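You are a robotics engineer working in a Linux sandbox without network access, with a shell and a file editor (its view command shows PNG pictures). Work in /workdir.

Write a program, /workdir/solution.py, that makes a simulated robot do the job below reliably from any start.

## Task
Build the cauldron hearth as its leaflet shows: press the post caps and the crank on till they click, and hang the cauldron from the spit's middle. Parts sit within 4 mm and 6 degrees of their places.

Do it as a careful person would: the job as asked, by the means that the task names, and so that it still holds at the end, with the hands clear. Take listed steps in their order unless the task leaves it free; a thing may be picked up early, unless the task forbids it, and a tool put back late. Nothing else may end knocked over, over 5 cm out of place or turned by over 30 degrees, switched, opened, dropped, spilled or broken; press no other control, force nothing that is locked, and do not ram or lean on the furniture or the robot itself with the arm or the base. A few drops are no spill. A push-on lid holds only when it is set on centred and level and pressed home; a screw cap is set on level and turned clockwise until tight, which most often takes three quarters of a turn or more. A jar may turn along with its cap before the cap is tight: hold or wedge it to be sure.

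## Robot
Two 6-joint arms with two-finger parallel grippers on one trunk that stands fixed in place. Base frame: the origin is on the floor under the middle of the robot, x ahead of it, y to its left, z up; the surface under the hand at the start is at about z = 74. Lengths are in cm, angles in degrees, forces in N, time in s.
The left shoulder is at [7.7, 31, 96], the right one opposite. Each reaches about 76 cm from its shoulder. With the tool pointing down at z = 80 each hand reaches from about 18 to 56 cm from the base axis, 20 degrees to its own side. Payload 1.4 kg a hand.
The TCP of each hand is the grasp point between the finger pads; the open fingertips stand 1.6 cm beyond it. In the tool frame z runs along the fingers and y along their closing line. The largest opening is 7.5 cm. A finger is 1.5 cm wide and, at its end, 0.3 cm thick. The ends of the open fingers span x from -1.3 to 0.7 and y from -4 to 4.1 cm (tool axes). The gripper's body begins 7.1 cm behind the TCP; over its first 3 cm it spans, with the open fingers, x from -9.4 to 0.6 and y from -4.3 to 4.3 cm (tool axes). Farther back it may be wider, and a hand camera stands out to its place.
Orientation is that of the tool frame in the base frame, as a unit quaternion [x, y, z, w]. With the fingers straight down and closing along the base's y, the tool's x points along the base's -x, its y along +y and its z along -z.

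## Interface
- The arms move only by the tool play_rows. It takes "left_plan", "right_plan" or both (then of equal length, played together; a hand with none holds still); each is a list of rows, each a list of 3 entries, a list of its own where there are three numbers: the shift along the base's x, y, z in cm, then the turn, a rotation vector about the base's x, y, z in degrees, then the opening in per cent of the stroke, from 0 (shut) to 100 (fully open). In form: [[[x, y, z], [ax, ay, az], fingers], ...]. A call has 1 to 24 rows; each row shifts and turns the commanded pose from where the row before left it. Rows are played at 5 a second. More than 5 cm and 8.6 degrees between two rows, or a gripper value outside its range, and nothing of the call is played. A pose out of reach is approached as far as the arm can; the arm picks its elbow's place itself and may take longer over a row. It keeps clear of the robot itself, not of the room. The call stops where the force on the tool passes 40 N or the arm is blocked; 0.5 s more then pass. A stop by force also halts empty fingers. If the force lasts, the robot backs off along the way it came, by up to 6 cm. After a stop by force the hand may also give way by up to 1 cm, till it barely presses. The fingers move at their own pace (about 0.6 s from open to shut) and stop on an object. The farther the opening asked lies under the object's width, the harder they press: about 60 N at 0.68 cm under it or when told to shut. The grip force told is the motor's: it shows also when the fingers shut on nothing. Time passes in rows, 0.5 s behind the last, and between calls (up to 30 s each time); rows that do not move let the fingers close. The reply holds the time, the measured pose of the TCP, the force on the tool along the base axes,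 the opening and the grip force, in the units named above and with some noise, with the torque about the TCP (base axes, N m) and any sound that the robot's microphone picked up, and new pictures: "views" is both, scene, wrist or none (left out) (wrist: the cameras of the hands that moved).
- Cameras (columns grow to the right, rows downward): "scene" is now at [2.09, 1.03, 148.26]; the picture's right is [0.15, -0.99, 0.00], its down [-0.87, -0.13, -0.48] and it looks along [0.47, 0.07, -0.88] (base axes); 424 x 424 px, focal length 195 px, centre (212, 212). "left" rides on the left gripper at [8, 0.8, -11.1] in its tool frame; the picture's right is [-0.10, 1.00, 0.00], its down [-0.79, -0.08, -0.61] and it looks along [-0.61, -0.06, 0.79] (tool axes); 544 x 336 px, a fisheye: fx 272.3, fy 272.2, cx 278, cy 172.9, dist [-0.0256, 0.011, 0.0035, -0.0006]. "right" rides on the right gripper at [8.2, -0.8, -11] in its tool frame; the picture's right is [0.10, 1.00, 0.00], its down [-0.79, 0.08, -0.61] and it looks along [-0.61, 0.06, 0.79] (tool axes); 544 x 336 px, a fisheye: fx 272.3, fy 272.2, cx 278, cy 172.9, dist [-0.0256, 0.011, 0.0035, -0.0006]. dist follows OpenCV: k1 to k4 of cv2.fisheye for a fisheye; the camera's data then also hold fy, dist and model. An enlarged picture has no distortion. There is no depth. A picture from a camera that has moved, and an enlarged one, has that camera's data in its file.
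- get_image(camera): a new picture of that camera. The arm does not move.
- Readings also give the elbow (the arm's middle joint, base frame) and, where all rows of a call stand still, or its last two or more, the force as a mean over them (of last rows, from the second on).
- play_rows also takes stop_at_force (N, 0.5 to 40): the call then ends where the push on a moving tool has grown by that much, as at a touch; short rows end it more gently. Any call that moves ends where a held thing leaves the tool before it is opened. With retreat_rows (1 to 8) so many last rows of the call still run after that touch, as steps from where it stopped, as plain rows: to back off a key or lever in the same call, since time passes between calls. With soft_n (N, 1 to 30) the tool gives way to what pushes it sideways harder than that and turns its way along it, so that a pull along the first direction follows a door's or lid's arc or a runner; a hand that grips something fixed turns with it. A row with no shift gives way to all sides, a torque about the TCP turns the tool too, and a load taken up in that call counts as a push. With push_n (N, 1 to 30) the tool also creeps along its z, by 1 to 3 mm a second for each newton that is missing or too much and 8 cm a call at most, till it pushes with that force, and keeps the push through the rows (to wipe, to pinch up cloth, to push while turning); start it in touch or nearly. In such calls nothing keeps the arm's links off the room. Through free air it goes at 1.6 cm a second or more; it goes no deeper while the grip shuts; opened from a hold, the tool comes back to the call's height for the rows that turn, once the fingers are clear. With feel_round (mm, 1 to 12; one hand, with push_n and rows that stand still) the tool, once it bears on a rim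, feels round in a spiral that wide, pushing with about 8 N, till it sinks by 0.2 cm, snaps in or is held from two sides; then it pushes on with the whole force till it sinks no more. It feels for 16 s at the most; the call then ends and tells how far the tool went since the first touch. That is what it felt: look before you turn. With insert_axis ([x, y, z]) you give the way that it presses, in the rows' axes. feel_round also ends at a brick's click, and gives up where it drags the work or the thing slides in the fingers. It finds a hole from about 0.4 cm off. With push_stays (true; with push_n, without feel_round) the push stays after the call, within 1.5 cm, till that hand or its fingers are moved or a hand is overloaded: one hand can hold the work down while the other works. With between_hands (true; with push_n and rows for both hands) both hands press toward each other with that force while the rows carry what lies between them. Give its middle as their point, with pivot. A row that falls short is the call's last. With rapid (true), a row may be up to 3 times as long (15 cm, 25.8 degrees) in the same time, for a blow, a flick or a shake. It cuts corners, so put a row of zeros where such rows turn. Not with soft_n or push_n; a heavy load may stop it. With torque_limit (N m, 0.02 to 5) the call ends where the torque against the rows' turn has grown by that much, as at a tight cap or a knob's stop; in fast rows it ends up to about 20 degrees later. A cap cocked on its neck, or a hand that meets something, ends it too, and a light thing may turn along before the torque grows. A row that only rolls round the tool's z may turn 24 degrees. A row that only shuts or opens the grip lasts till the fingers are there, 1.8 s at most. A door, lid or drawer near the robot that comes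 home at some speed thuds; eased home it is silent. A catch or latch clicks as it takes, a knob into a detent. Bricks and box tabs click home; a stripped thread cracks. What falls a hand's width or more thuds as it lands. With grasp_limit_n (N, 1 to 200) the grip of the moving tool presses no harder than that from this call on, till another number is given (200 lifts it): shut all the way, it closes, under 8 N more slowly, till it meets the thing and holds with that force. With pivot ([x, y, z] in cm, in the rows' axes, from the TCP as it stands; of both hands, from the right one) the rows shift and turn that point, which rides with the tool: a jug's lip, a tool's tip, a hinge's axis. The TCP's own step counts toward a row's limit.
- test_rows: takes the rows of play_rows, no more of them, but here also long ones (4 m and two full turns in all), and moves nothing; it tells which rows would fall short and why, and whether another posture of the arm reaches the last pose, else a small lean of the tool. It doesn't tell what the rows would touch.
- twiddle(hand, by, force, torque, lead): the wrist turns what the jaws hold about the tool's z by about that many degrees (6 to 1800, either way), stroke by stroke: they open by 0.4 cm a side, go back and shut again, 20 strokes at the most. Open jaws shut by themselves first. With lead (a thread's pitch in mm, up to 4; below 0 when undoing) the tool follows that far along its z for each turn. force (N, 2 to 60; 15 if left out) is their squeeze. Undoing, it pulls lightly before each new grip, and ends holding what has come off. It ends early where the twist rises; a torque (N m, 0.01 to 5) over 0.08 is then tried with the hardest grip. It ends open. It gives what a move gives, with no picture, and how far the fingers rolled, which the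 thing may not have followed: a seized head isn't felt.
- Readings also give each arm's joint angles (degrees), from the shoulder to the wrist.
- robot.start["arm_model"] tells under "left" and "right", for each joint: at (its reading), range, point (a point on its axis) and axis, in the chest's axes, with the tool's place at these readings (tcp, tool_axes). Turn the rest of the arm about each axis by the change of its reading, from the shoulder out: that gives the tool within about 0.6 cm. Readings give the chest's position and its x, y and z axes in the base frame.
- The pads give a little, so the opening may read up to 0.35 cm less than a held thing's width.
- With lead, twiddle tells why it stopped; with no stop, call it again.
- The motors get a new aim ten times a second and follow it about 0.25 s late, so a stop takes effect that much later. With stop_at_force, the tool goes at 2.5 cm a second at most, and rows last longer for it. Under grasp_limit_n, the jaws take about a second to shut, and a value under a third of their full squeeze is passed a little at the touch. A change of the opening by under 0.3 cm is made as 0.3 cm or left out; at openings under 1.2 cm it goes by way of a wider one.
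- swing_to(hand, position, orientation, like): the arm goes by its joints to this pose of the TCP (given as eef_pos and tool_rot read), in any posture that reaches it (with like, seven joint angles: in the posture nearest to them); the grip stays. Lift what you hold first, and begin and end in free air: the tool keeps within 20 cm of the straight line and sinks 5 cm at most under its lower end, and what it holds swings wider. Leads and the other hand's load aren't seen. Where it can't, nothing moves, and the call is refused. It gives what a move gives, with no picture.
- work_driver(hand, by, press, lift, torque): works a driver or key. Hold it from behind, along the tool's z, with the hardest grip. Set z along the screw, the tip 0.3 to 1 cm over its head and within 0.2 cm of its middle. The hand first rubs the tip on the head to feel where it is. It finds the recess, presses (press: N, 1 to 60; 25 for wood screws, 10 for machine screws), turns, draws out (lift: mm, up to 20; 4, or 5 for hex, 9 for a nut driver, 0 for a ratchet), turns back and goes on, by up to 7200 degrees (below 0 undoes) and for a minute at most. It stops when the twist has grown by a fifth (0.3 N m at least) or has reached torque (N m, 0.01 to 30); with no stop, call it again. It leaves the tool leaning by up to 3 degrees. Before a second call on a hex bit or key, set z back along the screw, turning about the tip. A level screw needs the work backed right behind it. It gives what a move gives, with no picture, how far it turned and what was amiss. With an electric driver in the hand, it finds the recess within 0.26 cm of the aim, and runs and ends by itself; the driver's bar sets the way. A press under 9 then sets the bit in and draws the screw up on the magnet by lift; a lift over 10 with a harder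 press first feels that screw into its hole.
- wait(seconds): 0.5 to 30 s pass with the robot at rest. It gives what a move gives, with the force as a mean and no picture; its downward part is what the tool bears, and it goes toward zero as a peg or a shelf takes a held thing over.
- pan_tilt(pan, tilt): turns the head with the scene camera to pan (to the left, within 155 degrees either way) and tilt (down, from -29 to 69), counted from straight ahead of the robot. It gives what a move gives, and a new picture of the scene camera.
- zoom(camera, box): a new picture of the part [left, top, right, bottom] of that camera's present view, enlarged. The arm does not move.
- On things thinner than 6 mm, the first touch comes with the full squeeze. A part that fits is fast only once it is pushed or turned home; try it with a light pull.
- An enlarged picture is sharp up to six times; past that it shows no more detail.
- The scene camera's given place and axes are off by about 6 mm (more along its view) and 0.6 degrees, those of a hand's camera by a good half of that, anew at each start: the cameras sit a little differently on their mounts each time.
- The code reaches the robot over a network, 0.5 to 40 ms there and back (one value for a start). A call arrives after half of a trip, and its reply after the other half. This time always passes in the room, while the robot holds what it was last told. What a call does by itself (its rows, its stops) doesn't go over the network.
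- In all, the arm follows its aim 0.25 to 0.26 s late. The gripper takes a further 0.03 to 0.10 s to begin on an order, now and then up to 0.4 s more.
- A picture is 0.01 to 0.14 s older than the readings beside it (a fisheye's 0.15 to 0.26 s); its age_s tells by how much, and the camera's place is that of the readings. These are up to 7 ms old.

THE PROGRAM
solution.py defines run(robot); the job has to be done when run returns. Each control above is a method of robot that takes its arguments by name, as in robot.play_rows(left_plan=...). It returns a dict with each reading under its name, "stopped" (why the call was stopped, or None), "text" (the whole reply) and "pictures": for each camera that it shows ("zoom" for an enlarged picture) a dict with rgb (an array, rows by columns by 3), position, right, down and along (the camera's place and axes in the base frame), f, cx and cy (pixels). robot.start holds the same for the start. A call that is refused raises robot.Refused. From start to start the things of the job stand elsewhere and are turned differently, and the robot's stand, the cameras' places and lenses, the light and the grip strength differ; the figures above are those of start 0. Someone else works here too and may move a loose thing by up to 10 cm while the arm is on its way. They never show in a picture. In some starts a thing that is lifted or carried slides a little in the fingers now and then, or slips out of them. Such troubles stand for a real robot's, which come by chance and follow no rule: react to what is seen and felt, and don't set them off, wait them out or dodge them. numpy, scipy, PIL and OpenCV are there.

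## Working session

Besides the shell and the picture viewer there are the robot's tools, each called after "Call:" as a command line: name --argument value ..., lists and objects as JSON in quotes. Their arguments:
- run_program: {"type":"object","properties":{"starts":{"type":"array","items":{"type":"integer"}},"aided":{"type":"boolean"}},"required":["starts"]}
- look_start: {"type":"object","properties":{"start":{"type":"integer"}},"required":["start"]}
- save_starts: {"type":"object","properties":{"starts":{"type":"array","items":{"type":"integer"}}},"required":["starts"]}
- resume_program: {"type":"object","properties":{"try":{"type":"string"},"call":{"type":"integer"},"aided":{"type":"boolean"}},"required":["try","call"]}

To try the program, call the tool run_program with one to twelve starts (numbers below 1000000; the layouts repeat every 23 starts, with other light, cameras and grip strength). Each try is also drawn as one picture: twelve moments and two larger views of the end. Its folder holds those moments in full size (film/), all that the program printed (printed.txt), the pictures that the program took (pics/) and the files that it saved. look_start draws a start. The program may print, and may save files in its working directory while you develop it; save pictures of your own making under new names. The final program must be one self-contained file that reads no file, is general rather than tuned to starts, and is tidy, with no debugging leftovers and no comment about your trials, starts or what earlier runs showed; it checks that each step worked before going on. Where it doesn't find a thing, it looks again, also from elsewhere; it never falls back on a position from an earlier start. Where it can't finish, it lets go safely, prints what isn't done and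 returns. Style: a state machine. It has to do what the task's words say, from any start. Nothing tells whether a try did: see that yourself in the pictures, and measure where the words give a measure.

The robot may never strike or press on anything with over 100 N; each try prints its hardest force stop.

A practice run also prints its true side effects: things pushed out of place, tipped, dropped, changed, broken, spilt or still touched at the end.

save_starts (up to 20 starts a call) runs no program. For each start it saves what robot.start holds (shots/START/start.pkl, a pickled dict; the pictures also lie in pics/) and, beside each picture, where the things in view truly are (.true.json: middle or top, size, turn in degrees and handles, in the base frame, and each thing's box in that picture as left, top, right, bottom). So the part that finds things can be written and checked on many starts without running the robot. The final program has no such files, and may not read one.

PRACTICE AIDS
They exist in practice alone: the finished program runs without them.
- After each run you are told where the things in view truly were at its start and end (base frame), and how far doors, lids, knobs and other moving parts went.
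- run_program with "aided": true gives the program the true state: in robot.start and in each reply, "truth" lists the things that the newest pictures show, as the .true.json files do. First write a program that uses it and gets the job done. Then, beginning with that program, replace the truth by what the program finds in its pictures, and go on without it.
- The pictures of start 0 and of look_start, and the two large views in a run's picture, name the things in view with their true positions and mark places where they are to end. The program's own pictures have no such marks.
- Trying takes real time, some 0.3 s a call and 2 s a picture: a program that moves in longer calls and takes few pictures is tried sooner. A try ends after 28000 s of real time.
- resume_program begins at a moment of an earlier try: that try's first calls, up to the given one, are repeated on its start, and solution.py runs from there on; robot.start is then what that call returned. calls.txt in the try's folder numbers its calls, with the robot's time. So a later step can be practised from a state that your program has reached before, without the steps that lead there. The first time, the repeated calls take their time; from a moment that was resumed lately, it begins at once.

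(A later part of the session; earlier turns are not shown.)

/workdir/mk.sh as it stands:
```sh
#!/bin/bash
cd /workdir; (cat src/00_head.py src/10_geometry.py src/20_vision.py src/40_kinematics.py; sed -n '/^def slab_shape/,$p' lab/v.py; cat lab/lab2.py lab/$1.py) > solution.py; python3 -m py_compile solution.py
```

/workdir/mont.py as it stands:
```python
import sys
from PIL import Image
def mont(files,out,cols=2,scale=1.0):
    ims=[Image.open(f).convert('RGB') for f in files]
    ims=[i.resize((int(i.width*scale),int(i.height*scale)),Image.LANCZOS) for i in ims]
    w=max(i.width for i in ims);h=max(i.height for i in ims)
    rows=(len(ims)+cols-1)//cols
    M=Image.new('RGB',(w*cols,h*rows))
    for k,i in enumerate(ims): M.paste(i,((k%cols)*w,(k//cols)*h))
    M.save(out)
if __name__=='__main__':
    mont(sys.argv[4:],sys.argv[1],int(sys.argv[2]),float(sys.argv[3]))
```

```bash
cd /workdir; cat src/00_head.py src/10_geometry.py src/20_vision.py
```

```text
import cv2
import numpy as np
from scipy.linalg import block_diag
from scipy.spatial import ConvexHull
from scipy.spatial.transform import Rotation

# ---------------------------------------------------------------- geometry

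EX, EY, EZ = np.eye(3)


def unit(v):
    v = np.asarray(v, float)
    return v / np.maximum(np.linalg.norm(v, axis=-1, keepdims=True), 1e-12)


def turn(axis, degrees):
    return cv2.Rodrigues(unit(axis) * np.radians(degrees))[0]


def rotvec(R):
    return Rotation.from_matrix(R).as_rotvec()


def turn_onto(a, b):
    """The shortest rotation that takes direction a to direction b."""
    a, b = unit(a), unit(b)
    axis = np.cross(a, b)
    if np.linalg.norm(axis) < 1e-9:
        axis = np.cross(a, EX if abs(a[0]) < 0.9 else EY)
    return turn(axis, angle(a, b))


def angle(a, b):
    return float(np.degrees(np.arccos(np.clip(unit(a) @ unit(b), -1, 1))))


def pose(R=None, p=(0, 0, 0)):
    T = np.eye(4)
    if R is not None:
        T[:3, :3] = R
    T[:3, 3] = p
    return T


def shift(*p):
    return pose(None, np.ravel(p))


def inverse(T):
    return pose(T[:3, :3].T, -T[:3, :3].T @ T[:3, 3])


def carry(T, points):
    return np.asarray(points, float) @ T[:3, :3].T + T[:3, 3]


def twist(A, B):
    """Shift (cm) and turn (radians) that take pose B to pose A, in the outer axes."""
    return np.r_[A[:3, 3] - B[:3, 3], rotvec(A[:3, :3] @ B[:3, :3].T)]


def nudge(T, x):
    return pose(cv2.Rodrigues(np.array(x[3:], float))[0] @ T[:3, :3], T[:3, 3] + x[:3])


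def gap(A, B):
    """Distance (cm) and angle (degrees) between two poses."""
    x = twist(A, B)
    return float(np.linalg.norm(x[:3])), float(np.degrees(np.linalg.norm(x[3:])))


def spread(cm, degrees, axes=None):
    """Covariance of a pose; either figure may be given for each of the three axes."""
    sigma = np.r_[np.broadcast_to(cm, 3), np.radians(np.broadcast_to(degrees, 3))]
    M = np.kron(np.eye(2), np.eye(3) if axes is None else axes)
    return (M * sigma ** 2) @ M.T


class Solid:
    """A convex piece of a shape."""

    def __init__(self, points, colour):
        hull = ConvexHull(points)
        self.colour = colour
        self.points = hull.points[hull.vertices]
        _, first, face = np.unique(np.round(hull.equations, 3) + 0.0, axis=0,
                                   return_index=True, return_inverse=True)
        face = face.ravel()
        self.planes = hull.equations[first]
        self.centre = (self.points.min(0) + self.points.max(0)) / 2
        self.radius = np.linalg.norm(self.points - self.centre, axis=1).max()
        edges = []
        for f, neighbours in enumerate(hull.neighbors):
            for k, g in enumerate(neighbours):
                if f < g and face[f] != face[g]:
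                    a, b = hull.points[np.delete(hull.simplices[f], k)]
                    edges += pieces(a, b, hull.equations[f, :3], hull.equations[g, :3])
        self.edges = np.array(edges)


def pieces(a, b, n0, n1):
    """An edge with its two face normals, cut into lengths of 3 cm at most."""
    ends = np.linspace(a, b, int(np.linalg.norm(np.subtract(b, a)) / 3) + 2)
    return [np.array([p, q, n0, n1], float) for p, q in zip(ends, ends[1:])]


def circle(radius, z=0.0, n=24, centre=(0, 0), phase=0.0):
    a = np.radians(phase) + np.arange(n) * 2 * np.pi / n
    return np.c_[centre[0] + radius * np.cos(a), centre[1] + radius * np.sin(a), np.full(n, z)]


def rectangle(x, y, z, centre=(0, 0)):
    return np.array([[centre[0] + i * x / 2, centre[1] + j * y / 2, z]
                     for i, j in ((1, 1), (-1, 1), (-1, -1), (1, -1))])


def box(x, y, z, colour, T=None):
    """A block between the given limits on each axis."""
    corners = [[i, j, k] for i in x for j in y for k in z]
    return Solid(carry(pose() if T is None else T, corners), colour)


def lathe(profile, colour, T=None, n=24):
    """A body of revolution about z, from (radius, z) pairs."""
    points = np.vstack([circle(r, z, n) if r else [[0, 0, z]] for r, z in profile])
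    return Solid(carry(pose() if T is None else T, points), colour)


def ball(radius, height, centre, colour, n=16):
    a = np.linspace(0, np.pi, n // 2 + 1)
    profile = [(round(radius * np.sin(t), 9), height * np.cos(t)) for t in a]
    return lathe(profile, colour, shift(centre), n)


def rod(a, b, radius, colour, n=16):
    d = np.subtract(b, a)
    return lathe([(radius, 0), (radius, np.linalg.norm(d))], colour, pose(turn_onto(EZ, d), a), n)


OUTLINE, RIM, JOINT = range(3)


def mark(points, normal=EZ, kind=RIM, closed=True):
    """Lines on a face: the rim of a hole (listed anticlockwise) or a dark joint."""
    points = list(points)
    ends = zip(points, points[1:] + points[:1] if closed else points[1:])
    return [(e, kind) for a, b in ends for e in pieces(a, b, normal, normal)]


class Shape:
    """Convex pieces and the lines drawn on them."""

    def __init__(self, solids, marks=()):
        self.solids = solids
        self.points = np.vstack([s.points for s in solids])
        self.centre = (self.points.min(0) + self.points.max(0)) / 2
        self.radius = np.linalg.norm(self.points - self.centre, axis=1).max()
        self.edges = np.concatenate([s.edges for s in solids] + [e[None] for e, _ in marks])
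        self.kind = np.array([OUTLINE for s in solids for _ in s.edges] + [k for _, k in marks])
        self.owner = np.array([i for i, s in enumerate(solids) for _ in s.edges] + [-1] * len(marks))
        self.sharp = (self.edges[:, 2] * self.edges[:, 3]).sum(1) < 0.6

    def blocks(self, eye, points, margin=0.0):
        """Which sight lines from eye to the points (in the shape's frame) pass through it."""
        length = np.linalg.norm(points - eye, axis=1)
        rays = (points - eye) / length[:, None]
        length = length - 0.04 - 2 * margin
        hit = np.zeros(len(points), bool)
        for s in self.solids:
            to = s.centre - eye
            along = rays @ to
            reach = s.radius + margin
            near = np.flatnonzero(~hit & (to @ to - along ** 2 < reach ** 2) & (along - reach < length))
            if len(near):
                height = s.planes[:, :3] @ eye + s.planes[:, 3] - margin + 0.01
                slope = rays[near] @ s.planes[:, :3].T
                t = -height / np.where(np.abs(slope) < 1e-9, 1e-9, slope)
                enter = np.where(slope < 0, t, 0).max(1)
                leave = np.where(slope >= 0, t, np.inf).min(1)
                hit[near] = enter < np.minimum(leave, length[near])
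        return hit

    def distance(self, points, limit=2.0):
        """About how far each point (in the shape's frame) lies outside it, up to a limit."""
        best = np.full(len(points), limit)
        close = np.flatnonzero(((points - self.centre) ** 2).sum(1) < (self.radius + limit) ** 2)
        for s in self.solids if len(close) else ():
            near = close[((points[close] - s.centre) ** 2).sum(1) < (s.radius + limit) ** 2]
            if len(near):
                d = (points[near] @ s.planes[:, :3].T + s.planes[:, 3]).max(1)
                best[near] = np.minimum(best[near], d)
        return best


class Frame:
    """A pose, perhaps riding on another one, with the shape that sits there."""

    def __init__(self, T, parent=None, shape=None, margin=0.0):
        self.local, self.parent, self.shape, self.margin = T, parent, shape, margin

    @property
    def T(self):
        return self.local if self.parent is None else self.parent.T @ self.local

    @T.setter
    def T(self, T):
        self.local = T if self.parent is None else inverse(self.parent.T) @ T

    def attach(self, parent):
        T = self.T
        self.parent = parent
        self.T = T

    def rides_on(self, other):
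        return self is other or (self.parent is not None and self.parent.rides_on(other))


# ---------------------------------------------------------------- fitting shapes to pictures

# Log colour is split into brightness and two tints; tints count more, as shadows leave them alone.
TINTS = np.array([[1 / 3, 1 / 3, 1 / 3], [1.6, -1.6, 0], [0, 1.3, -1.3]], np.float32)


class View:
    """An enlarged (pinhole) picture and the frame of its camera."""

    def __init__(self, picture, camera):
        self.camera = camera
        self.rgb = np.asarray(picture["rgb"])
        self.f = picture["f"]
        self.centre = np.array([picture["cx"], picture["cy"]]) - 0.5
        self.size = np.array(self.rgb.shape[1::-1])
        smooth = cv2.GaussianBlur(self.rgb.astype(np.float32), (0, 0), 0.8)
        self.tone = np.log(smooth + 14) @ TINTS.T

    def project(self, points):
        d = carry(inverse(self.camera.T), points)
        return self.centre + self.f * d[..., :2] / np.maximum(d[..., 2:], 0.5)

    def rays(self, pixels):
        d = np.c_[(np.atleast_2d(pixels) - self.centre) / self.f, np.ones(len(np.atleast_2d(pixels)))]
        return unit(d @ self.camera.T[:3, :3].T)

    def at_height(self, pixels, z):
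        eye, d = self.camera.T[:3, 3], self.rays(pixels)
        return eye + d * ((z - eye[2]) / d[:, 2])[:, None]

    def holds(self, pixels, border=0):
        return np.all((pixels >= border) & (pixels <= self.size - 1 - border), axis=-1)

    def sample(self, pixels, image=None):
        grid = pixels.reshape(len(pixels), -1, 2).astype(np.float32)
        out = cv2.remap(self.tone if image is None else image, grid, None, cv2.INTER_LINEAR,
                        borderMode=cv2.BORDER_REPLICATE)
        return out.reshape(pixels.shape[:-1] + out.shape[2:])

    def hidden(self, points, bodies):
        hit = np.zeros(len(points), bool)
        eye = self.camera.T[:3, 3]
        length = np.linalg.norm(points - eye, axis=1)
        rays = (points - eye) / length[:, None]
        for body in bodies:
            T, reach = body.T, body.shape.radius + body.margin
            to = carry(T, body.shape.centre) - eye
            along = rays @ to
            near = np.flatnonzero(~hit & (to @ to - along ** 2 < reach ** 2) & (along - reach < length))
            if len(near):
                back = inverse(T)
                hit[near] = body.shape.blocks(carry(back, eye), carry(back, points[near]), body.margin)
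        return hit


class Edges:
    """Points on the edges of a body that a view should show."""

    def __init__(self, view, body, others, most=260):
        self.view, self.body = view, body
        shape, T = body.shape, body.T
        e = shape.edges
        eye = carry(inverse(T), view.camera.T[:3, 3])
        facing = (unit(eye - e[:, 0])[:, None] * e[:, 2:]).sum(2)
        contour = (facing[:, 0] > 0) != (facing[:, 1] > 0)
        drawn = shape.sharp | (shape.kind != OUTLINE)
        chosen = np.flatnonzero(contour | (drawn & (facing.min(1) > 0.15)))
        ends = view.project(carry(T, e[chosen, :2]))
        length = np.linalg.norm(ends[:, 1] - ends[:, 0], axis=1)
        length *= view.holds(ends, -60).any(1) & (length < 900)
        total = np.cumsum(length)
        self.step = max(3.0, length.sum() / most)
        at = np.arange(self.step / 2, length.sum(), self.step)
        k = np.minimum(np.searchsorted(total, at), len(total) - 1)
        part = ((total[k] - at) / length[k])[:, None]
        index = chosen[k]
        points = e[index, 0] * part + e[index, 1] * (1 - part)
        sight = unit(points - eye)
        outward = unit(e[index, 2] + e[index, 3])
        across = unit(np.cross(sight, e[index, 1] - e[index, 0]))
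        across *= np.where(contour[index] & ((across * outward).sum(1) < 0), -1, 1)[:, None]
        smooth = contour[index] & ~shape.sharp[index]
        across[smooth] = unit(outward - sight * (outward * sight).sum(1, keepdims=True))[smooth]
        world = carry(T, points)
        keep = view.holds(view.project(world), 3)
        self.framed = int(keep.sum())
        keep[keep] = ~shape.blocks(eye, points[keep])
        self.own = int(keep.sum())
        keep[keep] = ~view.hidden(world[keep], [b for b in others if b is not body])
        self.points, self.across = points[keep], across[keep]
        self.kind, self.contour = shape.kind[index][keep], contour[index][keep]
        self.owner = shape.owner[index][keep]
        self.place()

    def __len__(self):
        return len(self.points)

    def place(self):
        """Project the points and the directions across their edges."""
        T = self.body.T
        self.world = carry(T, self.points)
        self.pixels = self.view.project(self.world)
        along = np.cross(self.across @ T[:3, :3].T, unit(self.world - self.view.camera.T[:3, 3]))
        self.tangent = unit(self.view.project(self.world + 0.01 * along) - self.pixels)
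        normal = self.tangent[:, ::-1] * [1, -1]
        outward = self.view.project(self.world + 0.01 * self.across @ T[:3, :3].T) - self.pixels
        self.normal = normal * np.sign((normal * outward).sum(1, keepdims=True))

    def response(self, pixels, reach):
        """How much the picture looks like each point's edge, pixel by pixel across it."""
        steps = np.arange(-reach - 4, reach + 5)[None, :, None, None]
        side = np.array([-1.5, 0, 1.5])[None, None, :, None]
        grid = pixels[:, None, None] + steps * self.normal[:, None, None] + side * self.tangent[:, None, None]
        tone = self.view.sample(grid).mean(2)
        out = np.linalg.norm(tone[:, 5:-3] - tone[:, 3:-5], axis=2)
        joint = self.kind == JOINT
        if joint.any():
            grey = tone[joint, :, 0]
            middle = (grey[:, 3:-5] + 2 * grey[:, 4:-4] + grey[:, 5:-3]) / 4
            sides = (grey[:, :-8] + grey[:, 1:-7] + grey[:, 7:-1] + grey[:, 8:]) / 4
            out[joint] = 1.5 * np.maximum(sides - middle, 0)
        return out

    def measure(self, reach):
        """Pick for each point the likeliest edge within reach; note where and how clear it is."""
        r = self.response(self.pixels, reach + 1)
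        mid = r[:, 1:-1]
        peak = (mid >= r[:, :-2]) & (mid > r[:, 2:])
        steps = np.arange(-reach, reach + 1)
        worth = peak * mid / (mid + 0.2) * np.exp(-0.5 * (steps / (0.6 * reach)) ** 2)
        k = worth.argmax(1)
        i = np.arange(len(k))
        a, b, c = r[i, k], r[i, k + 1], r[i, k + 2]
        offset = steps[k] + np.clip(0.5 * (a - c) / np.minimum(a - 2 * b + c, -1e-6), -0.5, 0.5)
        self.found = self.pixels + offset[:, None] * self.normal
        self.clear = np.clip((b - 0.035) / 0.09, 0, 1) * (worth[i, k] > 0)
        self.weight = self.clear * worth[i, k] / (worth.sum(1) + 1e-6) * np.where(
            self.contour | (self.kind != OUTLINE), 1.0, 0.4)

    def miss(self):
        return ((self.pixels - self.found) * self.normal).sum(1)

    def pull(self):
        """How each point's miss grows as the point moves in the room."""
        C = self.view.camera.T
        d = carry(inverse(C), self.world)
        n = self.normal
        g = np.c_[n, -(n * d[:, :2]).sum(1) / d[:, 2]] * (self.view.f / d[:, 2:])
        return g @ C[:3, :3].T

    def support(self, within=1.5):
        """The share of the outline, rims and joints that lies on an edge of the picture."""
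        main = self.contour | (self.kind != OUTLINE)
        if main.sum() < 4:
            return 0.0
        return float((self.clear * np.exp(-0.5 * (self.miss() / within) ** 2))[main].mean())


class Free:
    """A frame that a fit may move, with what is known of it beforehand."""

    def __init__(self, frame, covariance, mean=None):
        self.frame, self.prior = frame, np.linalg.inv(covariance)
        self.mean = frame.local.copy() if mean is None else mean

    def centre(self):
        return self.mean if self.frame.parent is None else self.frame.parent.T @ self.mean


def fit(sights, free, others, reaches=(10, 7, 5, 3, 3), most=260):
    """Move the free frames till the bodies' edges lie on those of the pictures.

    sights are (view, body) pairs; others are the bodies that may stand in front.
    Returns the edges of each sight; each Free gets the covariance that is left."""
    size = 6 * len(free)
    edges = []
    for reach in reaches:
        edges = [Edges(view, body, others, most) for view, body in sights]
        seen = [e for e in edges if len(e)]
        for e in seen:
            e.measure(reach)
        for _ in range(3 if free else 0):
            H, b = np.zeros((size, size)), np.zeros(size)
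            for i, v in enumerate(free):
                s = slice(6 * i, 6 * i + 6)
                H[s, s] = v.prior
                b[s] = v.prior @ twist(v.frame.T, v.centre())
            for e in seen:
                miss, pull = e.miss(), e.pull()
                J = np.zeros((len(e), size))
                for i, v in enumerate(free):
                    sign = int(e.body.rides_on(v.frame)) - int(e.view.camera.rides_on(v.frame))
                    if sign:
                        J[:, 6 * i:6 * i + 6] = sign * np.c_[pull, np.cross(e.world - v.frame.T[:3, 3], pull)]
                noise = 0.5 + 0.25 * reach
                w = e.weight / (1 + (miss / (0.2 + 0.3 * reach)) ** 2) ** 2 / noise ** 2 * min(1, e.step / 8)
                H += (J.T * w) @ J
                b += J.T @ (w * miss)
            C = np.linalg.inv(H)
            x = -C @ b
            for i, v in enumerate(free):
                s = slice(6 * i, 6 * i + 6)
                v.frame.T, v.covariance = nudge(v.frame.T, x[s]), C[s, s]
            for e in seen:
                e.place()
    return edges


def best_shift(edges, reach, doubt=None):
    """The shift (pixels) within reach that lays all these edges of one view on the picture's."""
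    edges = [e for e in edges if len(e)]
    if not edges:
        return np.zeros(2)
    view = edges[0].view
    scale = max(1, int(np.ceil(reach / 9)))
    tone = cv2.GaussianBlur(view.tone, (0, 0), 0.6 * scale)
    du = cv2.Sobel(tone, -1, 1, 0, ksize=1) * scale
    dv = cv2.Sobel(tone, -1, 0, 1, ksize=1) * scale
    steps = np.arange(-9, 10) * scale
    shifts = np.stack(np.meshgrid(steps, steps), -1).reshape(-1, 2)
    score = np.zeros(len(shifts))
    for e in edges:
        use = e.kind != JOINT
        if use.any():
            grid, n = e.pixels[use, None] + shifts, e.normal[use, None, None]
            a, b = view.sample(grid, du), view.sample(grid, dv)
            across = np.linalg.norm(a * n[..., 0] + b * n[..., 1], axis=2)
            along = np.linalg.norm(a * n[..., 1] - b * n[..., 0], axis=2)
            r = np.maximum(across - along, 0)
            score += e.step * (r / (r + 0.15)).sum(0)
    score *= np.exp(-0.5 * (shifts ** 2).sum(1) / (doubt or 2.0 * reach) ** 2)
    return shifts[score.argmax()].astype(float)


def take_shift(edges, pixels, free):
    """Move one free frame, as its prior likes best, so that these edges shift by so many pixels."""
    e = max(edges, key=len)
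    if not len(e):
        return
    C = e.view.camera.T
    point = e.world.mean(0)
    d = carry(inverse(C), point)
    g = np.c_[np.eye(2), -d[:2] / d[2]] * e.view.f / d[2] @ C[:3, :3].T
    J = np.c_[g, np.cross(point - free.frame.T[:3, 3], g)] * (1 if e.body.rides_on(free.frame) else -1)
    P = np.linalg.inv(free.prior)
    free.frame.T = nudge(free.frame.T, P @ J.T @ np.linalg.solve(J @ P @ J.T + np.eye(2), pixels))
```

```bash
cd /workdir; cat src/40_kinematics.py lab/lab2.py lab/mk.sh lab/v.py lab/shapes.py
```

```text
# ---------------------------------------------------------------- kinematics

DOWN = np.diag([-1.0, 1.0, -1.0])
WRIST = np.array([-4.4, 0.0, -16.63])
UPPER_ARM, FOREARM, WRIST_LINK = 26.4, np.array([24.5, 0.0, 6.0]), 7.4
SQUARE = np.array([0.0, 0.0, 90.0, 90.0, 90.0, 0.0])
LOWEST = np.array([-148.0, -88.0, 2.0, -88.0, 2.0, -118.0])
HIGHEST = np.array([173.0, 118.0, 175.0, 88.0, 178.0, 118.0])


def aim(yaw=0.0, pitch=0.0, roll=0.0):
    """A tool that points down, pitched away from the robot and turned about the vertical."""
    return turn(EZ, yaw) @ turn(EY, -pitch) @ turn(EX, roll) @ DOWN


class Chain:
    """Forward and inverse kinematics of one arm; side is 1 for the left one, -1 for the right."""

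    def __init__(self, side):
        self.foot = np.array([6.0, 30.0 * side, 96.0])
        self.sense = np.array([-side, 1, 1, 1, side, side], float)

    def links(self, q):
        """A point on each joint's axis, the axes, and the pose of the TCP."""
        a = (q - SQUARE) * self.sense
        R, p, points, axes = np.eye(3), self.foot, [], []
        steps = (2 * EX, UPPER_ARM * EZ, FOREARM, -WRIST_LINK * EZ, 0 * EZ, -DOWN @ WRIST)
        for axis, degrees, step in zip((EZ, EY, EY, EY, EX, EZ), a, steps):
            points.append(p)
            axes.append(R @ axis)
            R = R @ cv2.Rodrigues(axis * np.radians(degrees))[0]
            p = p + R @ step
        return np.array(points), np.array(axes) * self.sense[:, None], pose(R @ DOWN, p)

    def forward(self, q):
        return self.links(q)[2]

    def inverse(self, T):
        """Joint angles for a pose or a stack of poses; not a number where out of reach."""
        R = T[..., :3, :3]
        w = T[..., :3, 3] + R @ WRIST - self.foot
        swing = np.arctan2(w[..., 1], w[..., 0])
        c, s = np.cos(swing)[..., None], np.sin(swing)[..., None]
        M = R @ DOWN
        out, side, up = c * M[..., 0, :] + s * M[..., 1, :], c * M[..., 1, :] - s * M[..., 0, :], M[..., 2, :]
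        pitch = np.arctan2(out[..., 2], up[..., 2])
        lean = np.arcsin(np.clip(-side[..., 2], -1, 1))
        roll = np.arctan2(side[..., 0], side[..., 1])
        x = np.hypot(w[..., 0], w[..., 1]) - 2 + WRIST_LINK * np.sin(pitch)
        z = w[..., 2] + WRIST_LINK * np.cos(pitch)
        lower = np.linalg.norm(FOREARM)
        cosine = (x * x + z * z - UPPER_ARM ** 2 - lower ** 2) / (2 * UPPER_ARM * lower)
        bend = np.arccos(np.where(np.abs(cosine) < 1, cosine, np.nan))
        shoulder = np.arctan2(x, z) - np.arctan2(lower * np.sin(bend), UPPER_ARM + lower * cosine)
        elbow = bend - np.arctan2(FOREARM[0], FOREARM[2])
        a = np.stack([swing, shoulder, elbow, pitch - shoulder - elbow, lean, roll], -1)
        q = SQUARE + self.sense * np.degrees(a)
        q[..., 3] = (q[..., 3] + 180) % 360 - 180
        return q


def leeway(q):
    """How far (degrees) a posture keeps from the joints' ends and from a stretched elbow."""
    room = np.minimum(q - LOWEST, HIGHEST - q)
    room[..., 2] = np.minimum(room[..., 2], (q[..., 2] - 27) / 2)
    return np.nan_to_num(room.min(-1), nan=-99.0)


class Calibration:
    """What lies between an arm's readings and the truth, learnt from its camera's views of the slab.

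    The unknowns: joint offsets (6), sag under the hand's weight (6), the foot's place and tilt (6)
    and the camera's seat on the hand (6)."""

    PLAY = np.radians([0.13, 0.08, 0.08, 0.14, 0.14, 0.14])

    def __init__(self, chain, mount):
        self.chain, self.seat = chain, mount
        self.x, self.views = np.zeros(24), []
        self.prior = block_diag(np.diag(np.radians([1.5, 1.5, 1.5, 3, 3, 4]) ** 2),
                                np.diag(np.radians([0.01, 0.2, 0.2, 0.4, 0.4, 0.3]) ** 2),
                                spread(0.8, (0.15, 0.15, 0.01)), spread(0.3, 0.4))
        self.covariance = self.prior.copy()

    @property
    def mount(self):
        return nudge(self.seat, self.x[18:])

    def loads(self, q):
        points, axes, T = self.chain.links(q)
        lever = np.cross(carry(T, (-3, 0, -8)) - points, -EZ)
        return (lever * axes).sum(1) / (10, 30, 30, 10, 10, 10)

    def errors(self, q):
        return np.degrees(self.x[:6] + self.x[6:12] * self.loads(q))

    def stand(self):
        foot = shift(self.chain.foot)
        return nudge(foot, self.x[12:18]) @ inverse(foot)

    def truth(self, q):
        return self.stand() @ self.chain.forward(q + self.errors(q))

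    def posture(self, T):
        """The readings at which the hand truly has this pose (or these poses, less exactly)."""
        q = self.chain.inverse(inverse(self.stand()) @ T)
        if q.ndim > 1 or np.isnan(q).any():
            return q - np.degrees(self.x[:6])
        return q - self.errors(q - np.degrees(self.x[:6]))

    def jacobian(self, q, point):
        """How a frame at this point of the hand moves with each unknown, and the play's covariance."""
        points, axes, T = self.chain.links(q + self.errors(q))
        joints = np.c_[np.cross(axes, point - points), axes].T
        foot = np.eye(6)
        foot[:3, 3:] = np.cross(np.eye(3), point - self.chain.foot).T
        play = (joints * self.PLAY ** 2) @ joints.T + spread(0.03, 0.04)
        return np.c_[joints, joints * self.loads(q), foot, np.kron(np.eye(2), T[:3, :3])], play

    def doubt(self, q):
        """Covariance of the hand's true pose in this posture."""
        J, play = self.jacobian(q, self.truth(q)[:3, 3])
        return J[:, :18] @ self.covariance[:18, :18] @ J[:, :18].T + play

    def learn(self, q, camera, covariance):
        """Take in one measured pose of the camera."""
        self.views.append((q, camera, covariance))
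        for _ in range(3 if len(self.views) < 4 else 1):
            H = np.linalg.inv(self.prior)
            b = -H @ self.x
            for posture, seen, noise in self.views:
                J, play = self.jacobian(posture, seen[:3, 3])
                miss = twist(seen, self.truth(posture) @ self.mount)
                W = np.linalg.inv(noise + play)
                if len(self.views) > 4:
                    W = W / (1 + miss @ W @ miss / 25)
                H, b = H + J.T @ W @ J, b + J.T @ W @ miss
            self.covariance = np.linalg.inv(H)
            self.x = self.x + self.covariance @ b


import pickle,time
np.set_printoptions(precision=2,suppress=True,linewidth=170)
SIDE={'left':1,'right':-1}
def campose(c): return pose(Rotation.from_matrix(np.c_[c['right'],c['down'],c['along']]).as_matrix(),c['position'])
def read(r,h): return pose(Rotation.from_quat(r[h+'_tool_rot']).as_matrix(),r[h+'_eef_pos'])
class Lab:
    def __init__(s,robot,S):
        s.robot=robot;s.n=0;s.log={};s.state=dict(robot.start);s.op={'left':100,'right':100};s.tag=None
        s.ch={h:Chain(SIDE[h]) for h in SIDE}
        s.cal={h:Calibration(s.ch[h],inverse(read(robot.start,h))@campose(robot.start['pictures'][h])) for h in SIDE}
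        s.slab=Frame(shift(*S,77.1),shape=slab_shape());s.S=np.array([*S,77.1])
    def call(s,name,**kw):
        r=getattr(s.robot,name)(**kw);s.n+=1
        s.state.update({k:v for k,v in r.items() if k!='pictures'})
        d=dict(r);d['pictures']={k:{a:b for a,b in v.items() if a!='rgb'} for k,v in r.get('pictures',{}).items()}
        d['state']={k:v for k,v in s.state.items() if k not in('pictures','arm_model','text')};d['call']=(name,kw);d['tag']=s.tag;s.log[s.n]=d
        return r
    def save(s):
        for e in s.log.values():
            st=e['state']
            for h in SIDE:
                st[h+'_true']=s.cal[h].truth(s.ch[h].inverse(read(st,h)));st[h+'_mount']=s.cal[h].mount;st[h+'_seat']=s.cal[h].seat
        pickle.dump(s.log,open('log.pkl','wb'))
    def q(s,h): return s.ch[h].inverse(read(s.state,h))
    def T(s,h): return s.cal[h].truth(s.q(h))
    def rows(s,h,Ts,hold=0,**kw):
        rows=[];P=read(s.state,h)
        for T in Ts:
            x=twist(T,P);P=T;rows.append([x[:3].tolist(),np.degrees(x[3:]).tolist(),s.op[h]])
        rows+=[[[0,0,0],[0,0,0],s.op[h]]]*hold
        for i in range(0,len(rows),24):
            r=s.call('play_rows',**{h+'_plan':rows[i:i+24]},**kw)
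            if r['stopped']: print('STOP',s.tag,r['stopped']);break
        if 'out of reach' in r['text']: print([l for l in r['text'].split('\n') if 'reach' in l])
        return r
    def go(s,h,T,op=None,step=3.,hold=2,line=False,**kw):
        if op is not None: s.op[h]=op
        q0,q1=s.q(h),s.cal[h].posture(T)
        if leeway(q1)<-3: print('UNREACHABLE',s.tag,T[:3,3],q1);return None
        A,B=s.ch[h].forward(q0),s.ch[h].forward(q1);d,a=gap(A,B)
        n=int(max(1,np.ceil(d/step),np.ceil(max(a,np.abs(q1-q0).max())/(5.5 if not line else 2*step))))
        x=twist(B,A)
        return s.rows(h,[nudge(A,x*t) if line else s.ch[h].forward(q0+(q1-q0)*t) for t in np.arange(1,n+1)/n],hold,**kw)
    def grip(s,h,op,**kw): s.op[h]=op;return s.rows(h,[],4,**kw)
    def zoom(s,c,box): return s.call('zoom',camera=c,box=[int(b) for b in box])['pictures']['zoom']
    def at(s,c,p,half):
        if c=='scene':
            k=s.scene;d=carry(inverse(campose(k)),p);u=np.clip(np.array([k['cx'],k['cy']])+k['f']*d[:2]/d[2],half,424-half)
        else:
            d=carry(inverse(s.T(c)@s.cal[c].mount),p);r=np.hypot(*d[:2]);u=np.array([278,173])+272.3*np.arctan2(r,d[2])*d[:2]/r
            u=np.clip(u,half,np.array([544,336])-half)
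        return s.zoom(c,[u[0]-half,u[1]-half,u[0]+half,u[1]+half])
    def head(s,pan,tilt): s.scene=s.call('pan_tilt',pan=pan,tilt=tilt)['pictures']['scene']
    def park(s,h): s.go(h,pose(aim(20*SIDE[h]),[26,42*SIDE[h],99]))
    def cal1(s,h):
        C=s.cal[h];q=s.q(h);v=View(s.zoom(h,[140,0,416,230]),Frame(s.T(h)@C.mount));T0=v.camera.T;best=None
        for rz in ((0,-3,3) if len(C.views)<2 else (0,)):
            v.camera.T=T0@pose(turn(EZ,rz));fr=Free(v.camera,spread(1,4),T0)
            for reach in (60,9): e=[Edges(v,s.slab,[])];take_shift(e,best_shift(e,reach),fr)
            e=fit([(v,s.slab)],[fr],[],(12,9,7,5,3,2),600)
            if best is None or e[0].support()>best[0]: best=(e[0].support(),v.camera.T,fr.covariance)
        x=twist(best[1]@inverse(C.mount),T0@inverse(C.mount));print('cal',h,'%.2f'%best[0],x[:3],np.degrees(x[3:]))
        if best[0]>.55: C.learn(q,best[1],best[2]*.5)
    def calibrate(s,h):
        k=SIDE[h];s.tag='cal'
        s.go(h,pose(aim(-20*k),[28,s.S[1]+10*k,98]))
        for yaw,pitch,roll,d in ((-20,0,0,27),(-70,10,10,24),(25,15,0,22),(-30,30,-15,26),(-25,-10,15,22)):
            R=aim(yaw*k,pitch,roll*k);s.go(h,s.viewpose(h,R,s.S,d));s.cal1(h)
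    def viewpose(s,h,R,p,d): return pose(R,np.array(p)-R@(np.array([8,0,-11.1])+d*unit([-.42,0,.9])))
import glob,pickle,sys
for _f in ('00_head','10_geometry','20_vision'):
    exec(compile(open(f'/workdir/src/{_f}.py').read(),_f,'exec'))
from PIL import Image
np.set_printoptions(precision=2,suppress=True,linewidth=170)
def loadv(run):
    log=pickle.load(open(run+'/log.pkl','rb'))
    F=sorted(glob.glob(run+'/pics/*zoom.png'),key=lambda f:int(f.split('/')[-1].split('_')[0]));out=[]
    for f,n in zip(F,[n for n in sorted(log) if n>0 and log[n]['call'][0]=='zoom']):
        e=log[n];c=dict(e['pictures']['zoom']);c['rgb']=np.array(Image.open(f).convert('RGB'))
        T=pose(Rotation.from_matrix(np.c_[c['right'],c['down'],c['along']]).as_matrix(),c['position'])
        v=View(c,Frame(T));v.T0=T.copy();v.cam=e['call'][1]['camera'];v.state=e['state'];v.n=n;v.tag=e.get('tag');out.append(v)
    return log,out
def draw(view,edges,scale=2,crop=None,pad=25):
    im=cv2.resize(view.rgb,None,fx=scale,fy=scale,interpolation=cv2.INTER_CUBIC)
    for e in edges:
        if e.view is not view or not len(e): continue
        good=np.abs(e.miss())<1.2 if hasattr(e,'found') else np.ones(len(e),bool)
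        for p,g in zip(e.pixels,good):
            cv2.circle(im,tuple(np.round(((p+.5)*scale-.5)*16).astype(int)),14,(0,255,255) if g else (255,0,255),-1,cv2.LINE_AA,4)
    if crop:
        P=np.vstack([e.pixels for e in edges if e.view is view and len(e)]);lo=np.maximum((P.min(0)-pad)*scale,0).astype(int);hi=((P.max(0)+pad)*scale).astype(int)
        im=im[lo[1]:hi[1],lo[0]:hi[0]]
    return im
def sheet(ims,fn,cols=3,size=None):
    if size: ims=[cv2.resize(i,None,fx=size/max(i.shape[:2]),fy=size/max(i.shape[:2]),interpolation=cv2.INTER_AREA if size<max(i.shape[:2]) else cv2.INTER_CUBIC) for i in ims]
    w=max(i.shape[1] for i in ims);h=max(i.shape[0] for i in ims);M=np.zeros((h*((len(ims)+cols-1)//cols),w*cols,3),np.uint8)
    for k,i in enumerate(ims): M[k//cols*h:k//cols*h+i.shape[0],k%cols*w:k%cols*w+i.shape[1]]=i
    Image.fromarray(M).save(fn)
def loadt(run):
    log,V=loadv(run)
    for v in V:
        if v.cam!='scene': v.hand=Frame(v.state[v.cam+'_true'].copy());v.camera=Frame(v.state[v.cam+'_mount'].copy(),v.hand)
    return log,V
def rect(v,o,a,b,ra,rb,ppc,grid=1,title=''):
    o,a,b=map(lambda x:np.array(x,float),(o,a,b))
    us=ra[0]+(np.arange(int((ra[1]-ra[0])*ppc))+.5)/ppc;vs=rb[1]-(np.arange(int((rb[1]-rb[0])*ppc))+.5)/ppc
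    uv=v.project(o+us[None,:,None]*a+vs[:,None,None]*b).astype(np.float32)
    im=cv2.remap((255*(v.rgb/255.)**.7).astype(np.uint8),uv,None,cv2.INTER_CUBIC);ov=im.copy()
    for u in np.arange(np.ceil(ra[0]/grid)*grid,ra[1],grid):
        x=int(round((u-ra[0])*ppc-.5));cv2.line(ov,(x,0),(x,im.shape[0]),(0,255,255));cv2.putText(im,'%g'%u,(x+1,10),0,.35,(255,255,255))
    for w in np.arange(np.ceil(rb[0]/grid)*grid,rb[1],grid):
        y=int(round((rb[1]-w)*ppc-.5));cv2.line(ov,(0,y),(im.shape[1],y),(0,255,255));cv2.putText(im,'%g'%w,(1,y-1),0,.35,(255,255,255))
    im=cv2.addWeighted(im,.72,ov,.28,0);cv2.putText(im,title,(20,25),0,.5,(255,255,0));return im
def facing(v,p): 
    d=np.array(p)-v.camera.T[:3,3];return unit(np.cross(d,EZ))
def pack(ims,fn,W=1500):
    x=y=h=0;P=[]
    for i in ims:
        if x+i.shape[1]>W: x=0;y+=h;h=0
        P.append((x,y));x+=i.shape[1]+3;h=max(h,i.shape[0]+3)
    M=np.zeros((y+h,W,3),np.uint8)
    for (x,y),i in zip(P,ims): M[y:y+i.shape[0],x:x+i.shape[1]]=i
    Image.fromarray(M).save(fn)
def slab_shape(th=2.2,joints=True):
    marks=mark(circle(1.88,0,12,(2.8,0)))+mark(circle(.54,0,12,(-4.8,-3)))+mark(circle(.54,0,12,(-4.4,-9)))
    for y in (7.5,-7.5): marks+=mark(rectangle(2.06,1.26,0,(2.8,y)))
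    holes=[(2.8,0,2.1),(2.8,7.5,1.4),(2.8,-7.5,1.4),(-4.8,-3,.8),(-4.4,-9,.8)]
    lines=[((x,y,0),(x,y+1,0)) for x in (4.44,2.22,0,-2.22,-6.58) for y in np.arange(-11.5,11,1.)]
    for row,(a,b) in enumerate(zip([7.5,6.6,4.4,2.2,0,-2.2,-4.4,-6.6],[6.6,4.4,2.2,0,-2.2,-4.4,-6.6,-7.5])):
        lines+=[((a-.2,y,0),(b+.2,y,0)) for y in (np.arange(-9,10,3.) if row%2==0 else np.arange(-10.5,11,3.))]
    for a,b in lines if joints else ():
        if all(np.hypot(p[0]-x,p[1]-y)>r for p in (a,b) for x,y,r in holes): marks+=mark([a,b],kind=JOINT,closed=False)
    return Shape([box((-7.5,7.5),(-12,12),(-th,0),'stone')]+[rod((x,y,0),(x,y,4.6-th),.2,'black',8) for x in(-2.78,-6.02) for y in(8.25,4.85)],marks)
def frustum(x,y,z0,z1,inset,colour,centre=(0,0),low=0):
    pts=[rectangle(x,y,z0+low,centre),rectangle(x,y,z1-inset,centre),rectangle(x-2*inset,y-2*inset,z1,centre)]
    if low: pts.append(rectangle(x-2*low,y-2*low,z0,centre))
    return Solid(np.vstack(pts),colour)
def wire(points,r,colour): return [rod(a,b,r,colour,10) for a,b in zip(points,points[1:])]
def s_flame(r=1.75,h=2.0,c=.1,f0=.28,f1=.43,z1=2.7,f2=.27,z2=3.3,top=3.8):
    return Shape([lathe([(r,0),(r,h-c),(r-c,h)],'white',n=32),lathe([(f0,h),(f1,z1),(f2,z2),(0,top)],'orange',n=16)])
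def s_ring(ri=1.87,hb=.9,rs=2.42,a=.55,h=1.35,t=.33):
    S=[lathe([(t,0),(a,.3),(a,h-.4),(t,h)],'grey',shift(p),12) for p in circle(rs,0,13)]
    I,O=circle(ri,0,26),circle(rs+.15,0,26)
    S+=[Solid([p+[0,0,z] for p in(I[i],O[i],I[i-1],O[i-1]) for z in(0,hb)],'grey') for i in range(26)]
    return Shape(S)
def s_log(r=.7,l=2.7,c=.12): return Shape([lathe([(r-c,-l),(r,c-l),(r,l-c),(r-c,l)],'bark')])
def s_toad(r=.48,z0=3.5,r0=1.35,z1=3.8,r2=1.05,z2=4.5,r3=.55,z3=4.88,top=5.0):
    return Shape([lathe([(r,0),(r,z0)],'white'),lathe([(r0,z0),(r0,z1),(r2,z2),(r3,z3),(0,top)],'red')])
def s_pump(r=.48,z0=1.7,r0=.85,z1=2.0,r1=1.35,z2=2.6,r2=1.65,z3=3.2,r4=1.35,z4=3.8,r5=.85,z5=4.05,top=4.7,rs=.2):
    return Shape([lathe([(r,0),(r,z0)],'white'),lathe([(r0,z0),(r1,z1),(r2,z2),(r2,z3),(r4,z4),(r5,z5)],'orange'),lathe([(rs,z5),(rs,top)],'green',n=12)])
def s_post(x=2.0,y=1.2,h=16.2,d=1.8,w=.9,c=.12):
    return Shape([box((-x/2,x/2),(-y/2,y/2),(0,h-d),'wood')]+[frustum((x-w)/2,y,h-d,h,c,'wood',(k*(x+w)/4,0)) for k in(1,-1)])
def s_cap(x=2.8,y=2.0,h=1.4,c=.25,rb=.45,zb=1.82):
    return Shape([frustum(x,y,0,h,c,'brass'),ball(rb,rb,(0,0,zb),'brass')])
def s_spit(r=.4,end=-11.6,k0=8.75,k1=9.15,k2=10.3,top=10.6,rk=.8,a=6.4,b=-6.4,c=-8.6,m=.72,ra=.62,rm=.7,rc=.65,wa=.4,wm=.33,wc=.28):
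    col=lambda z,R,w,f:lathe([(r,z-w),(R,z-f),(R,z+f),(r,z+w)],'steel')
    return Shape([lathe([(r-.12,end),(r,end+.15),(r,k0)],'steel'),lathe([(r,k0),(rk,k1),(rk,k2),(.5,top)],'steel'),col(a,ra,wa,wa-.1),col(b,ra,wa,wa-.1),col(m,rm,wm,.12),col(-m,rm,wm,.12),col(c,rc,wc,.12)])
def s_gear(r=2.45,t=.4,hole=.44,hub=.72,colour='brass'):
    M=[m for k in(1,-1) for m in mark(circle(hole,k*t,16),k*EZ)]
    return Shape([lathe([(r,-t),(r,t)],colour,n=36)],M)
def s_crank(r=.8,l=1.65,t=.47,w=.5,o=2.8,rh=.8,e=4.0,c=.17,ext=.1,hole=.43):
    return Shape([lathe([(r,-l),(r,0)],'black'),box((0,o+ext),(-w,w),(-l,t-l),'black'),lathe([(rh-c,-e),(rh,c-e),(rh,-l-c*.6),(rh-c,-l)],'red',shift(o,0,0))],mark(circle(hole,0,16)))
def s_pot(r0=1.7,r1=2.6,z1=1.1,r2=2.8,z2=2.1,r3=2.65,z3=3.0,r4=2.2,z4=3.95,rr=2.5,zr=4.2,top=4.45,y0=2.6,b0=4.3,y1=2.35,b1=5.55,y2=1.45,b2=6.5,b3=6.85,h1=7.9,hc=9.1,hr=.8,tx=1.0,tz=8.7,w=.2):
    B=[(0,-y0,b0),(0,-y1,b1),(0,-y2,b2),(0,0,b3),(0,y2,b2),(0,y1,b1),(0,y0,b0)]
    H=[(0,0,b3),(-hr,0,h1)]+[(-hr*np.cos(a),0,hc+hr*np.sin(a)) for a in np.radians([0,40,80,120,160])]+[(tx,0,tz)]
    return Shape([lathe([(r0,0),(r1,z1),(r2,z2),(r3,z3),(r4,z4)],'black'),lathe([(r4,z4),(rr,zr),(rr,top)],'black')]+wire(B,w,'black')+wire(H,w,'black'),mark(circle(2.08,top-.1)))cat: lab/mk.sh: No such file or directory
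```

View /workdir/start0/pics/000_scene.png

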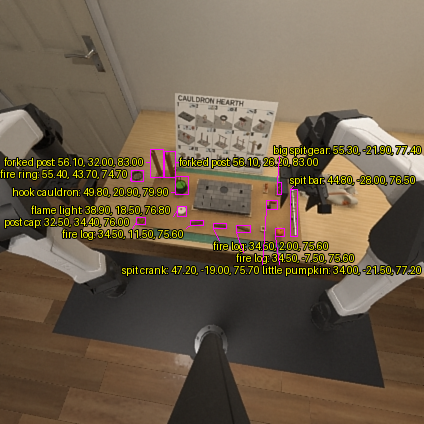

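```bash
cd /workdir; cat mk.sh; cat lab/e4.py; cat lab/pfit.py; cat o9.py; ls runs runs/003_start0/pics; cat shots/0/pics/000_scene.true.json | head -60
```

```text
#!/bin/bash
cd /workdir; (cat src/00_head.py src/10_geometry.py src/20_vision.py src/40_kinematics.py; sed -n '/^def slab_shape/,$p' lab/v.py; cat lab/lab2.py lab/$1.py) > solution.py; python3 -m py_compile solution.py
def run(robot):
    L=Lab(robot,(43.3,2))
    for h in SIDE: L.park(h)
    L.head(0,55);L.tag='scene';L.at('scene',L.S,36)
    for p in ((45,25,78),(30,25,78),(45,-22,78),(30,-22,78)): L.at('scene',p,36)
    L.at('scene',(62,2,85),60)
    rng=np.random.default_rng(3)
    for h in SIDE:
        k=SIDE[h];L.calibrate(h);n=0
        while n<14:
            T=L.viewpose(h,aim(k*rng.uniform(-110,50),rng.uniform(-15,65),rng.uniform(-25,25)),L.S,rng.uniform(22,32))
            if T[2,3]<91 or leeway(L.cal[h].posture(T))<6 or np.hypot(*T[:2,3])<27: continue
            n+=1;L.go(h,T);L.cal1(h)
        print(L.cal[h].x[:12]*57.3,L.cal[h].x[12:15],L.cal[h].x[18:21])
        L.go(h,pose(aim(-20*k),[28,12*k,98]))
        d=unit([.6,0,-.8]);z=-k*EY
        for name,x in (('front',-d),('side',np.cross(d,z)),('side',-np.cross(d,z)),('back',d)):
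            T=pose(np.c_[x,np.cross(z,x),z],[36,-8*k,106]);L.tag='g'+name
            if leeway(L.cal[h].posture(T))>2:
                L.go(h,T,op=100);L.at('scene',carry(T,(0,0,-3)),36);L.at('scene',carry(T,(0,0,-12)),70)
                L.grip(h,0);L.at('scene',carry(T,(0,0,-3)),36)
        L.go(h,pose(aim(-20*k),[28,12*k,98]),op=100);L.park(h)
    for h in SIDE:
        k=SIDE[h]
        for yaw,pitch in ((0,0),(-60,0),(-90,30),(-90,60),(60,0)):
            for y in (0,10,20):
                lim=None
                for x in range(36,10,-2):
                    x6=twist(pose(aim(yaw*k,pitch),[x,y*k,80]),read(L.state,h))
                    t=robot.test_rows(**{h+'_plan':[[x6[:3].tolist(),np.degrees(x6[3:]).tolist(),100]]})['text']
                    if 'every row' not in t: lim=(x,t[:150]);break
                if k==1: print(yaw,pitch,y,lim)
        break
    L.save()
from lab.v import *
import inspect
from scipy.spatial import cKDTree
exec(open('/workdir/lab/shapes.py').read())
def pfit(fn,T,views,fixed=(),others=(),sig=.08,posesig=(.3,3),camsig=(.15,.12),iters=5,init={},coarse=45,quiet=False,most=500):
    p0={k:v.default for k,v in inspect.signature(fn).parameters.items()};p0.update(init);p=dict(p0)
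    names=[k for k in p if k not in fixed and not isinstance(p[k],str)]
    body=Frame(T,shape=fn(**p));fb=Free(body,spread(*posesig));fc=[Free(v.camera,spread(*camsig)) for v in views]
    for v,f in zip(views,fc):
        for r in (coarse,9): e=[Edges(v,body,others)];take_shift(e,best_shift(e,r),f)
    S=[(v,body) for v in views];free=[fb]+fc
    for it in range(iters):
        E=fit(S,free,others,(12,9,7) if it==0 else (7,5) if it<3 else (4,),most)
        cols=[]
        for k in names:
            b2=Frame(body.T,shape=fn(**{**p,k:p[k]+.02}));col=[]
            for e in E:
                e2=Edges(e.view,b2,[],3000);f=lambda e:np.c_[e.pixels,e.normal*12,e.owner*30,e.contour*10]
                d,i=cKDTree(f(e2)).query(f(e));col.append(((e2.pixels[i]-e.pixels)*e2.normal[i]).sum(1)/.02*(d<8))
            cols.append(np.concatenate(col))
        J=[]
        for e in E:
            pull=e.pull();J.append(np.hstack([(int(e.body.rides_on(f.frame))-int(e.view.camera.rides_on(f.frame)))*np.c_[pull,np.cross(e.world-f.frame.T[:3,3],pull)] for f in free]))
        J=np.c_[np.vstack(J),np.array(cols).T];m=np.concatenate([e.miss() for e in E]);w=np.concatenate([e.weight for e in E])/(1+(m/(3 if it<3 else 1.5))**2)**2
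        from scipy.linalg import block_diag
        Pm=block_diag(*[f.prior for f in free],np.eye(len(names))/sig**2);x0=np.r_[np.concatenate([twist(f.frame.T,f.centre()) for f in free]),[p[k]-p0[k] for k in names]]
        C=np.linalg.inv((J.T*w)@J+Pm);x=-C@(J.T@(w*m)+Pm@x0)
        for i,f in enumerate(free): f.frame.T=nudge(f.frame.T,x[6*i:6*i+6])
        for k,d in zip(names,x[6*len(free):]): p[k]+=d
        body.shape=fn(**p)
    E=fit(S,free,others,(3,),most)
    if not quiet: print(fn.__name__,' '.join('%s=%.2f'%(k,p[k]) for k in names),'| at',body.T[:3,3],'sup',np.array([e.support() for e in E]))
    return p,body,E
from lab.pfit import *
log,V=loadt('runs/006_start7');I=[]
def go(fn,T,idx,**kw):
    vs=[V[i] for i in idx];p,b,E=pfit(fn,T,vs,**kw)
    I.extend(draw(v,E,1,True,15) for v in vs[:kw.get('show',2)]);return b
Z=lambda yaw,*p:pose(turn(EZ,yaw),p)
flat=((.4,.4,.02),(.3,.3,8))
go(s_flame,Z(0,35.6,22.6,74.9),[34,35],posesig=flat,fixed=('top',))
go(s_ring,Z(0,37.7,45,74),[36,37],posesig=flat)
go(s_log,pose(turn(EZ,12)@turn(EX,90),(29.5,11.5,75.6)),[39,38],posesig=((.4,.4,.02),(.3,.3,8)))
go(s_toad,Z(0,34.5,-16.6,74.9),[67,66,65],posesig=flat,fixed=('top',))
go(s_pump,Z(0,24.5,-4.6,74),[69,68],posesig=flat,fixed=('top',))
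go(s_cap,Z(5,30.6,21.6,74.9),[31,32],posesig=flat)
go(s_spit,pose(turn(EY,90),(40.3,-28,76.5)),[61,63,62,64],posesig=(.3,.3))
go(s_crank,pose(turn(EX,-90),(40.8,-17,75.7)),[58,60,59],posesig=((.4,.4,.02),(.3,.3,4)))
go(s_pot,Z(20,50.3,20,74.9),[28,29,27,30],posesig=((.4,.4,.02),(.3,.3,2)),coarse=25)
for k,(yaw,y) in enumerate(((0,32),(90,26.2))): go(s_post,Z(yaw,51.1,y,74.9),[24,25] if k==0 else [23,24,25],posesig=((.1,.1,.02),(.5,.5,1)),fixed=('h',))
sheet(I,'v/a.png',6,262)
runs:
002_start0
003_start0
004_start0
005_start30
005_start7
006_start7
007_start7

runs/003_start0/pics:
000_left.json
000_left.png
000_right.json
000_right.png
000_scene.json
000_scene.png
002_scene.json
002_scene.png
003_zoom.json
003_zoom.png
004_zoom.json
004_zoom.png
005_zoom.json
005_zoom.png
006_zoom.json
006_zoom.png
007_zoom.json
007_zoom.png
008_zoom.json
008_zoom.png
009_zoom.json
009_zoom.png
010_zoom.json
010_zoom.png
011_right.json
011_right.png
012_zoom.json
012_zoom.png
013_zoom.json
013_zoom.png
014_zoom.json
014_zoom.png
015_zoom.json
015_zoom.png
016_zoom.json
016_zoom.png
017_zoom.json
017_zoom.png
018_zoom.json
018_zoom.png
019_zoom.json
019_zoom.png
020_zoom.json
020_zoom.png
{"time_s": 0.0, "things": [{"name": "flame light", "centre": [38.9, 18.5, 76.8], "size": [3.5, 3.5, 3.8], "yaw": 100.0, "tilt": 0, "foot_top_z": [74.9, 78.7], "box": [177, 206, 186, 216]}, {"name": "fire ring", "centre": [55.4, 43.7, 74.7], "size": [5.9, 5.9, 1.4], "yaw": 94.0, "tilt": 0, "foot_top_z": [74.0, 75.3], "box": [131, 170, 143, 181]}, {"name": "forked post", "centre": [56.1, 32.0, 83.0], "size": [1.2, 2.0, 16.2], "yaw": -90.0, "tilt": 0, "foot_top_z": [74.9, 91.1], "box": [150, 149, 163, 177]}, {"name": "forked post", "centre": [56.1, 26.2, 83.0], "size": [1.2, 2.0, 16.2], "yaw": 0.0, "tilt":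 0, "foot_top_z": [74.9, 91.1], "box": [164, 151, 175, 177]}, {"name": "spit bar", "centre": [44.8, -28.0, 76.5], "size": [1.6, 1.6, 22.2], "yaw": -90.0, "tilt": 90, "foot_top_z": [75.7, 77.3], "box": [290, 189, 297, 236]}, {"name": "big spit gear", "centre": [55.3, -21.9, 77.4], "size": [5.0, 5.0, 0.8], "yaw": 180.0, "tilt": 90, "foot_top_z": [74.9, 79.9], "box": [277, 182, 281, 194]}, {"name": "little spit gear", "centre": [55.3, -16.4, 76.6], "size": [3.5, 3.5, 0.8], "yaw": 180.0, "tilt": 90, "foot_top_z": [74.9, 78.4]}, {"name": "hook cauldron", "centre": [49.8, 20.9, 79.9], "size": [5.7, 5.6, 10.1], "yaw": -131.0, "tilt": 0, "foot_top_z": [74.9, 85.0], "box": [175, 176, 188, 194]}, {"name": "fire log", "centre": [34.5, 11.5, 75.6], "size": [1.4, 1.4, 5.4], "yaw": 177.0, "tilt": 90, "foot_top_z": [74.9, 76.3], "box": [190, 220, 203, 225]}, {"name": "fire log", "centre": [34.5, 2.0, 75.6], "size": [1.4, 1.4, 5.4], "yaw": 177.0, "tilt": 90, "foot_top_z": [74.9, 76.3], "box": [213, 223, 226, 228]}, {"name": "fire log", "centre": [34.5, -7.5, 75.6], "size": [1.4, 1.4, 5.4], "yaw": 177.0, "tilt": 90, "foot_top_z": [74.9, 76.3], "box": [236, 225, 250, 232]}, {"name": "little pumpkin", "centre": [34.0, -21.5, 77.2], "size": [3.4, 3.4, 4.7], "yaw": -6.0, "tilt": 0, "foot_top_z": [74.9, 79.6], "box": [275, 228, 284, 236]}, {"name": "little toadstool", "centre": [61.8, -28.7, 75.4], "size": [2.7, 2.7, 5.0], "yaw": -86.0, "tilt": 91, "foot_top_z": [73.5, 77.2]}, {"name": "post cap", "centre": [32.5, 34.4, 76.0], "size": [2.0, 2.8, 2.3], "yaw": -19.0, "tilt": 0, "foot_top_z": [74.9, 77.1], "box": [136, 217, 145, 224]}, {"name": "post cap", "centre": [61.1, 27.2, 75.8], "size": [2.0, 2.8, 2.3], "yaw": 142.0, "tilt": 28, "foot_top_z": [74.0, 77.5]}, {"name": "spit crank", "centre":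 [47.2, -19.0, 75.7], "size": [4.4, 1.6, 4.0], "yaw": 0.0, "tilt": 90, "foot_top_z": [74.9, 76.5], "box": [266, 200, 277, 209]}]}
```

```bash
cd /workdir; python3 mont.py v/leaf.png 3 1.0 runs/003_start0/pics/01{2,3,4,5,6,7,8,9}_zoom.png runs/003_start0/pics/020_zoom.png; python3 -c "
from PIL import Image
print(Image.open('v/leaf.png').size)"
```

```text
(1632, 1632)
```

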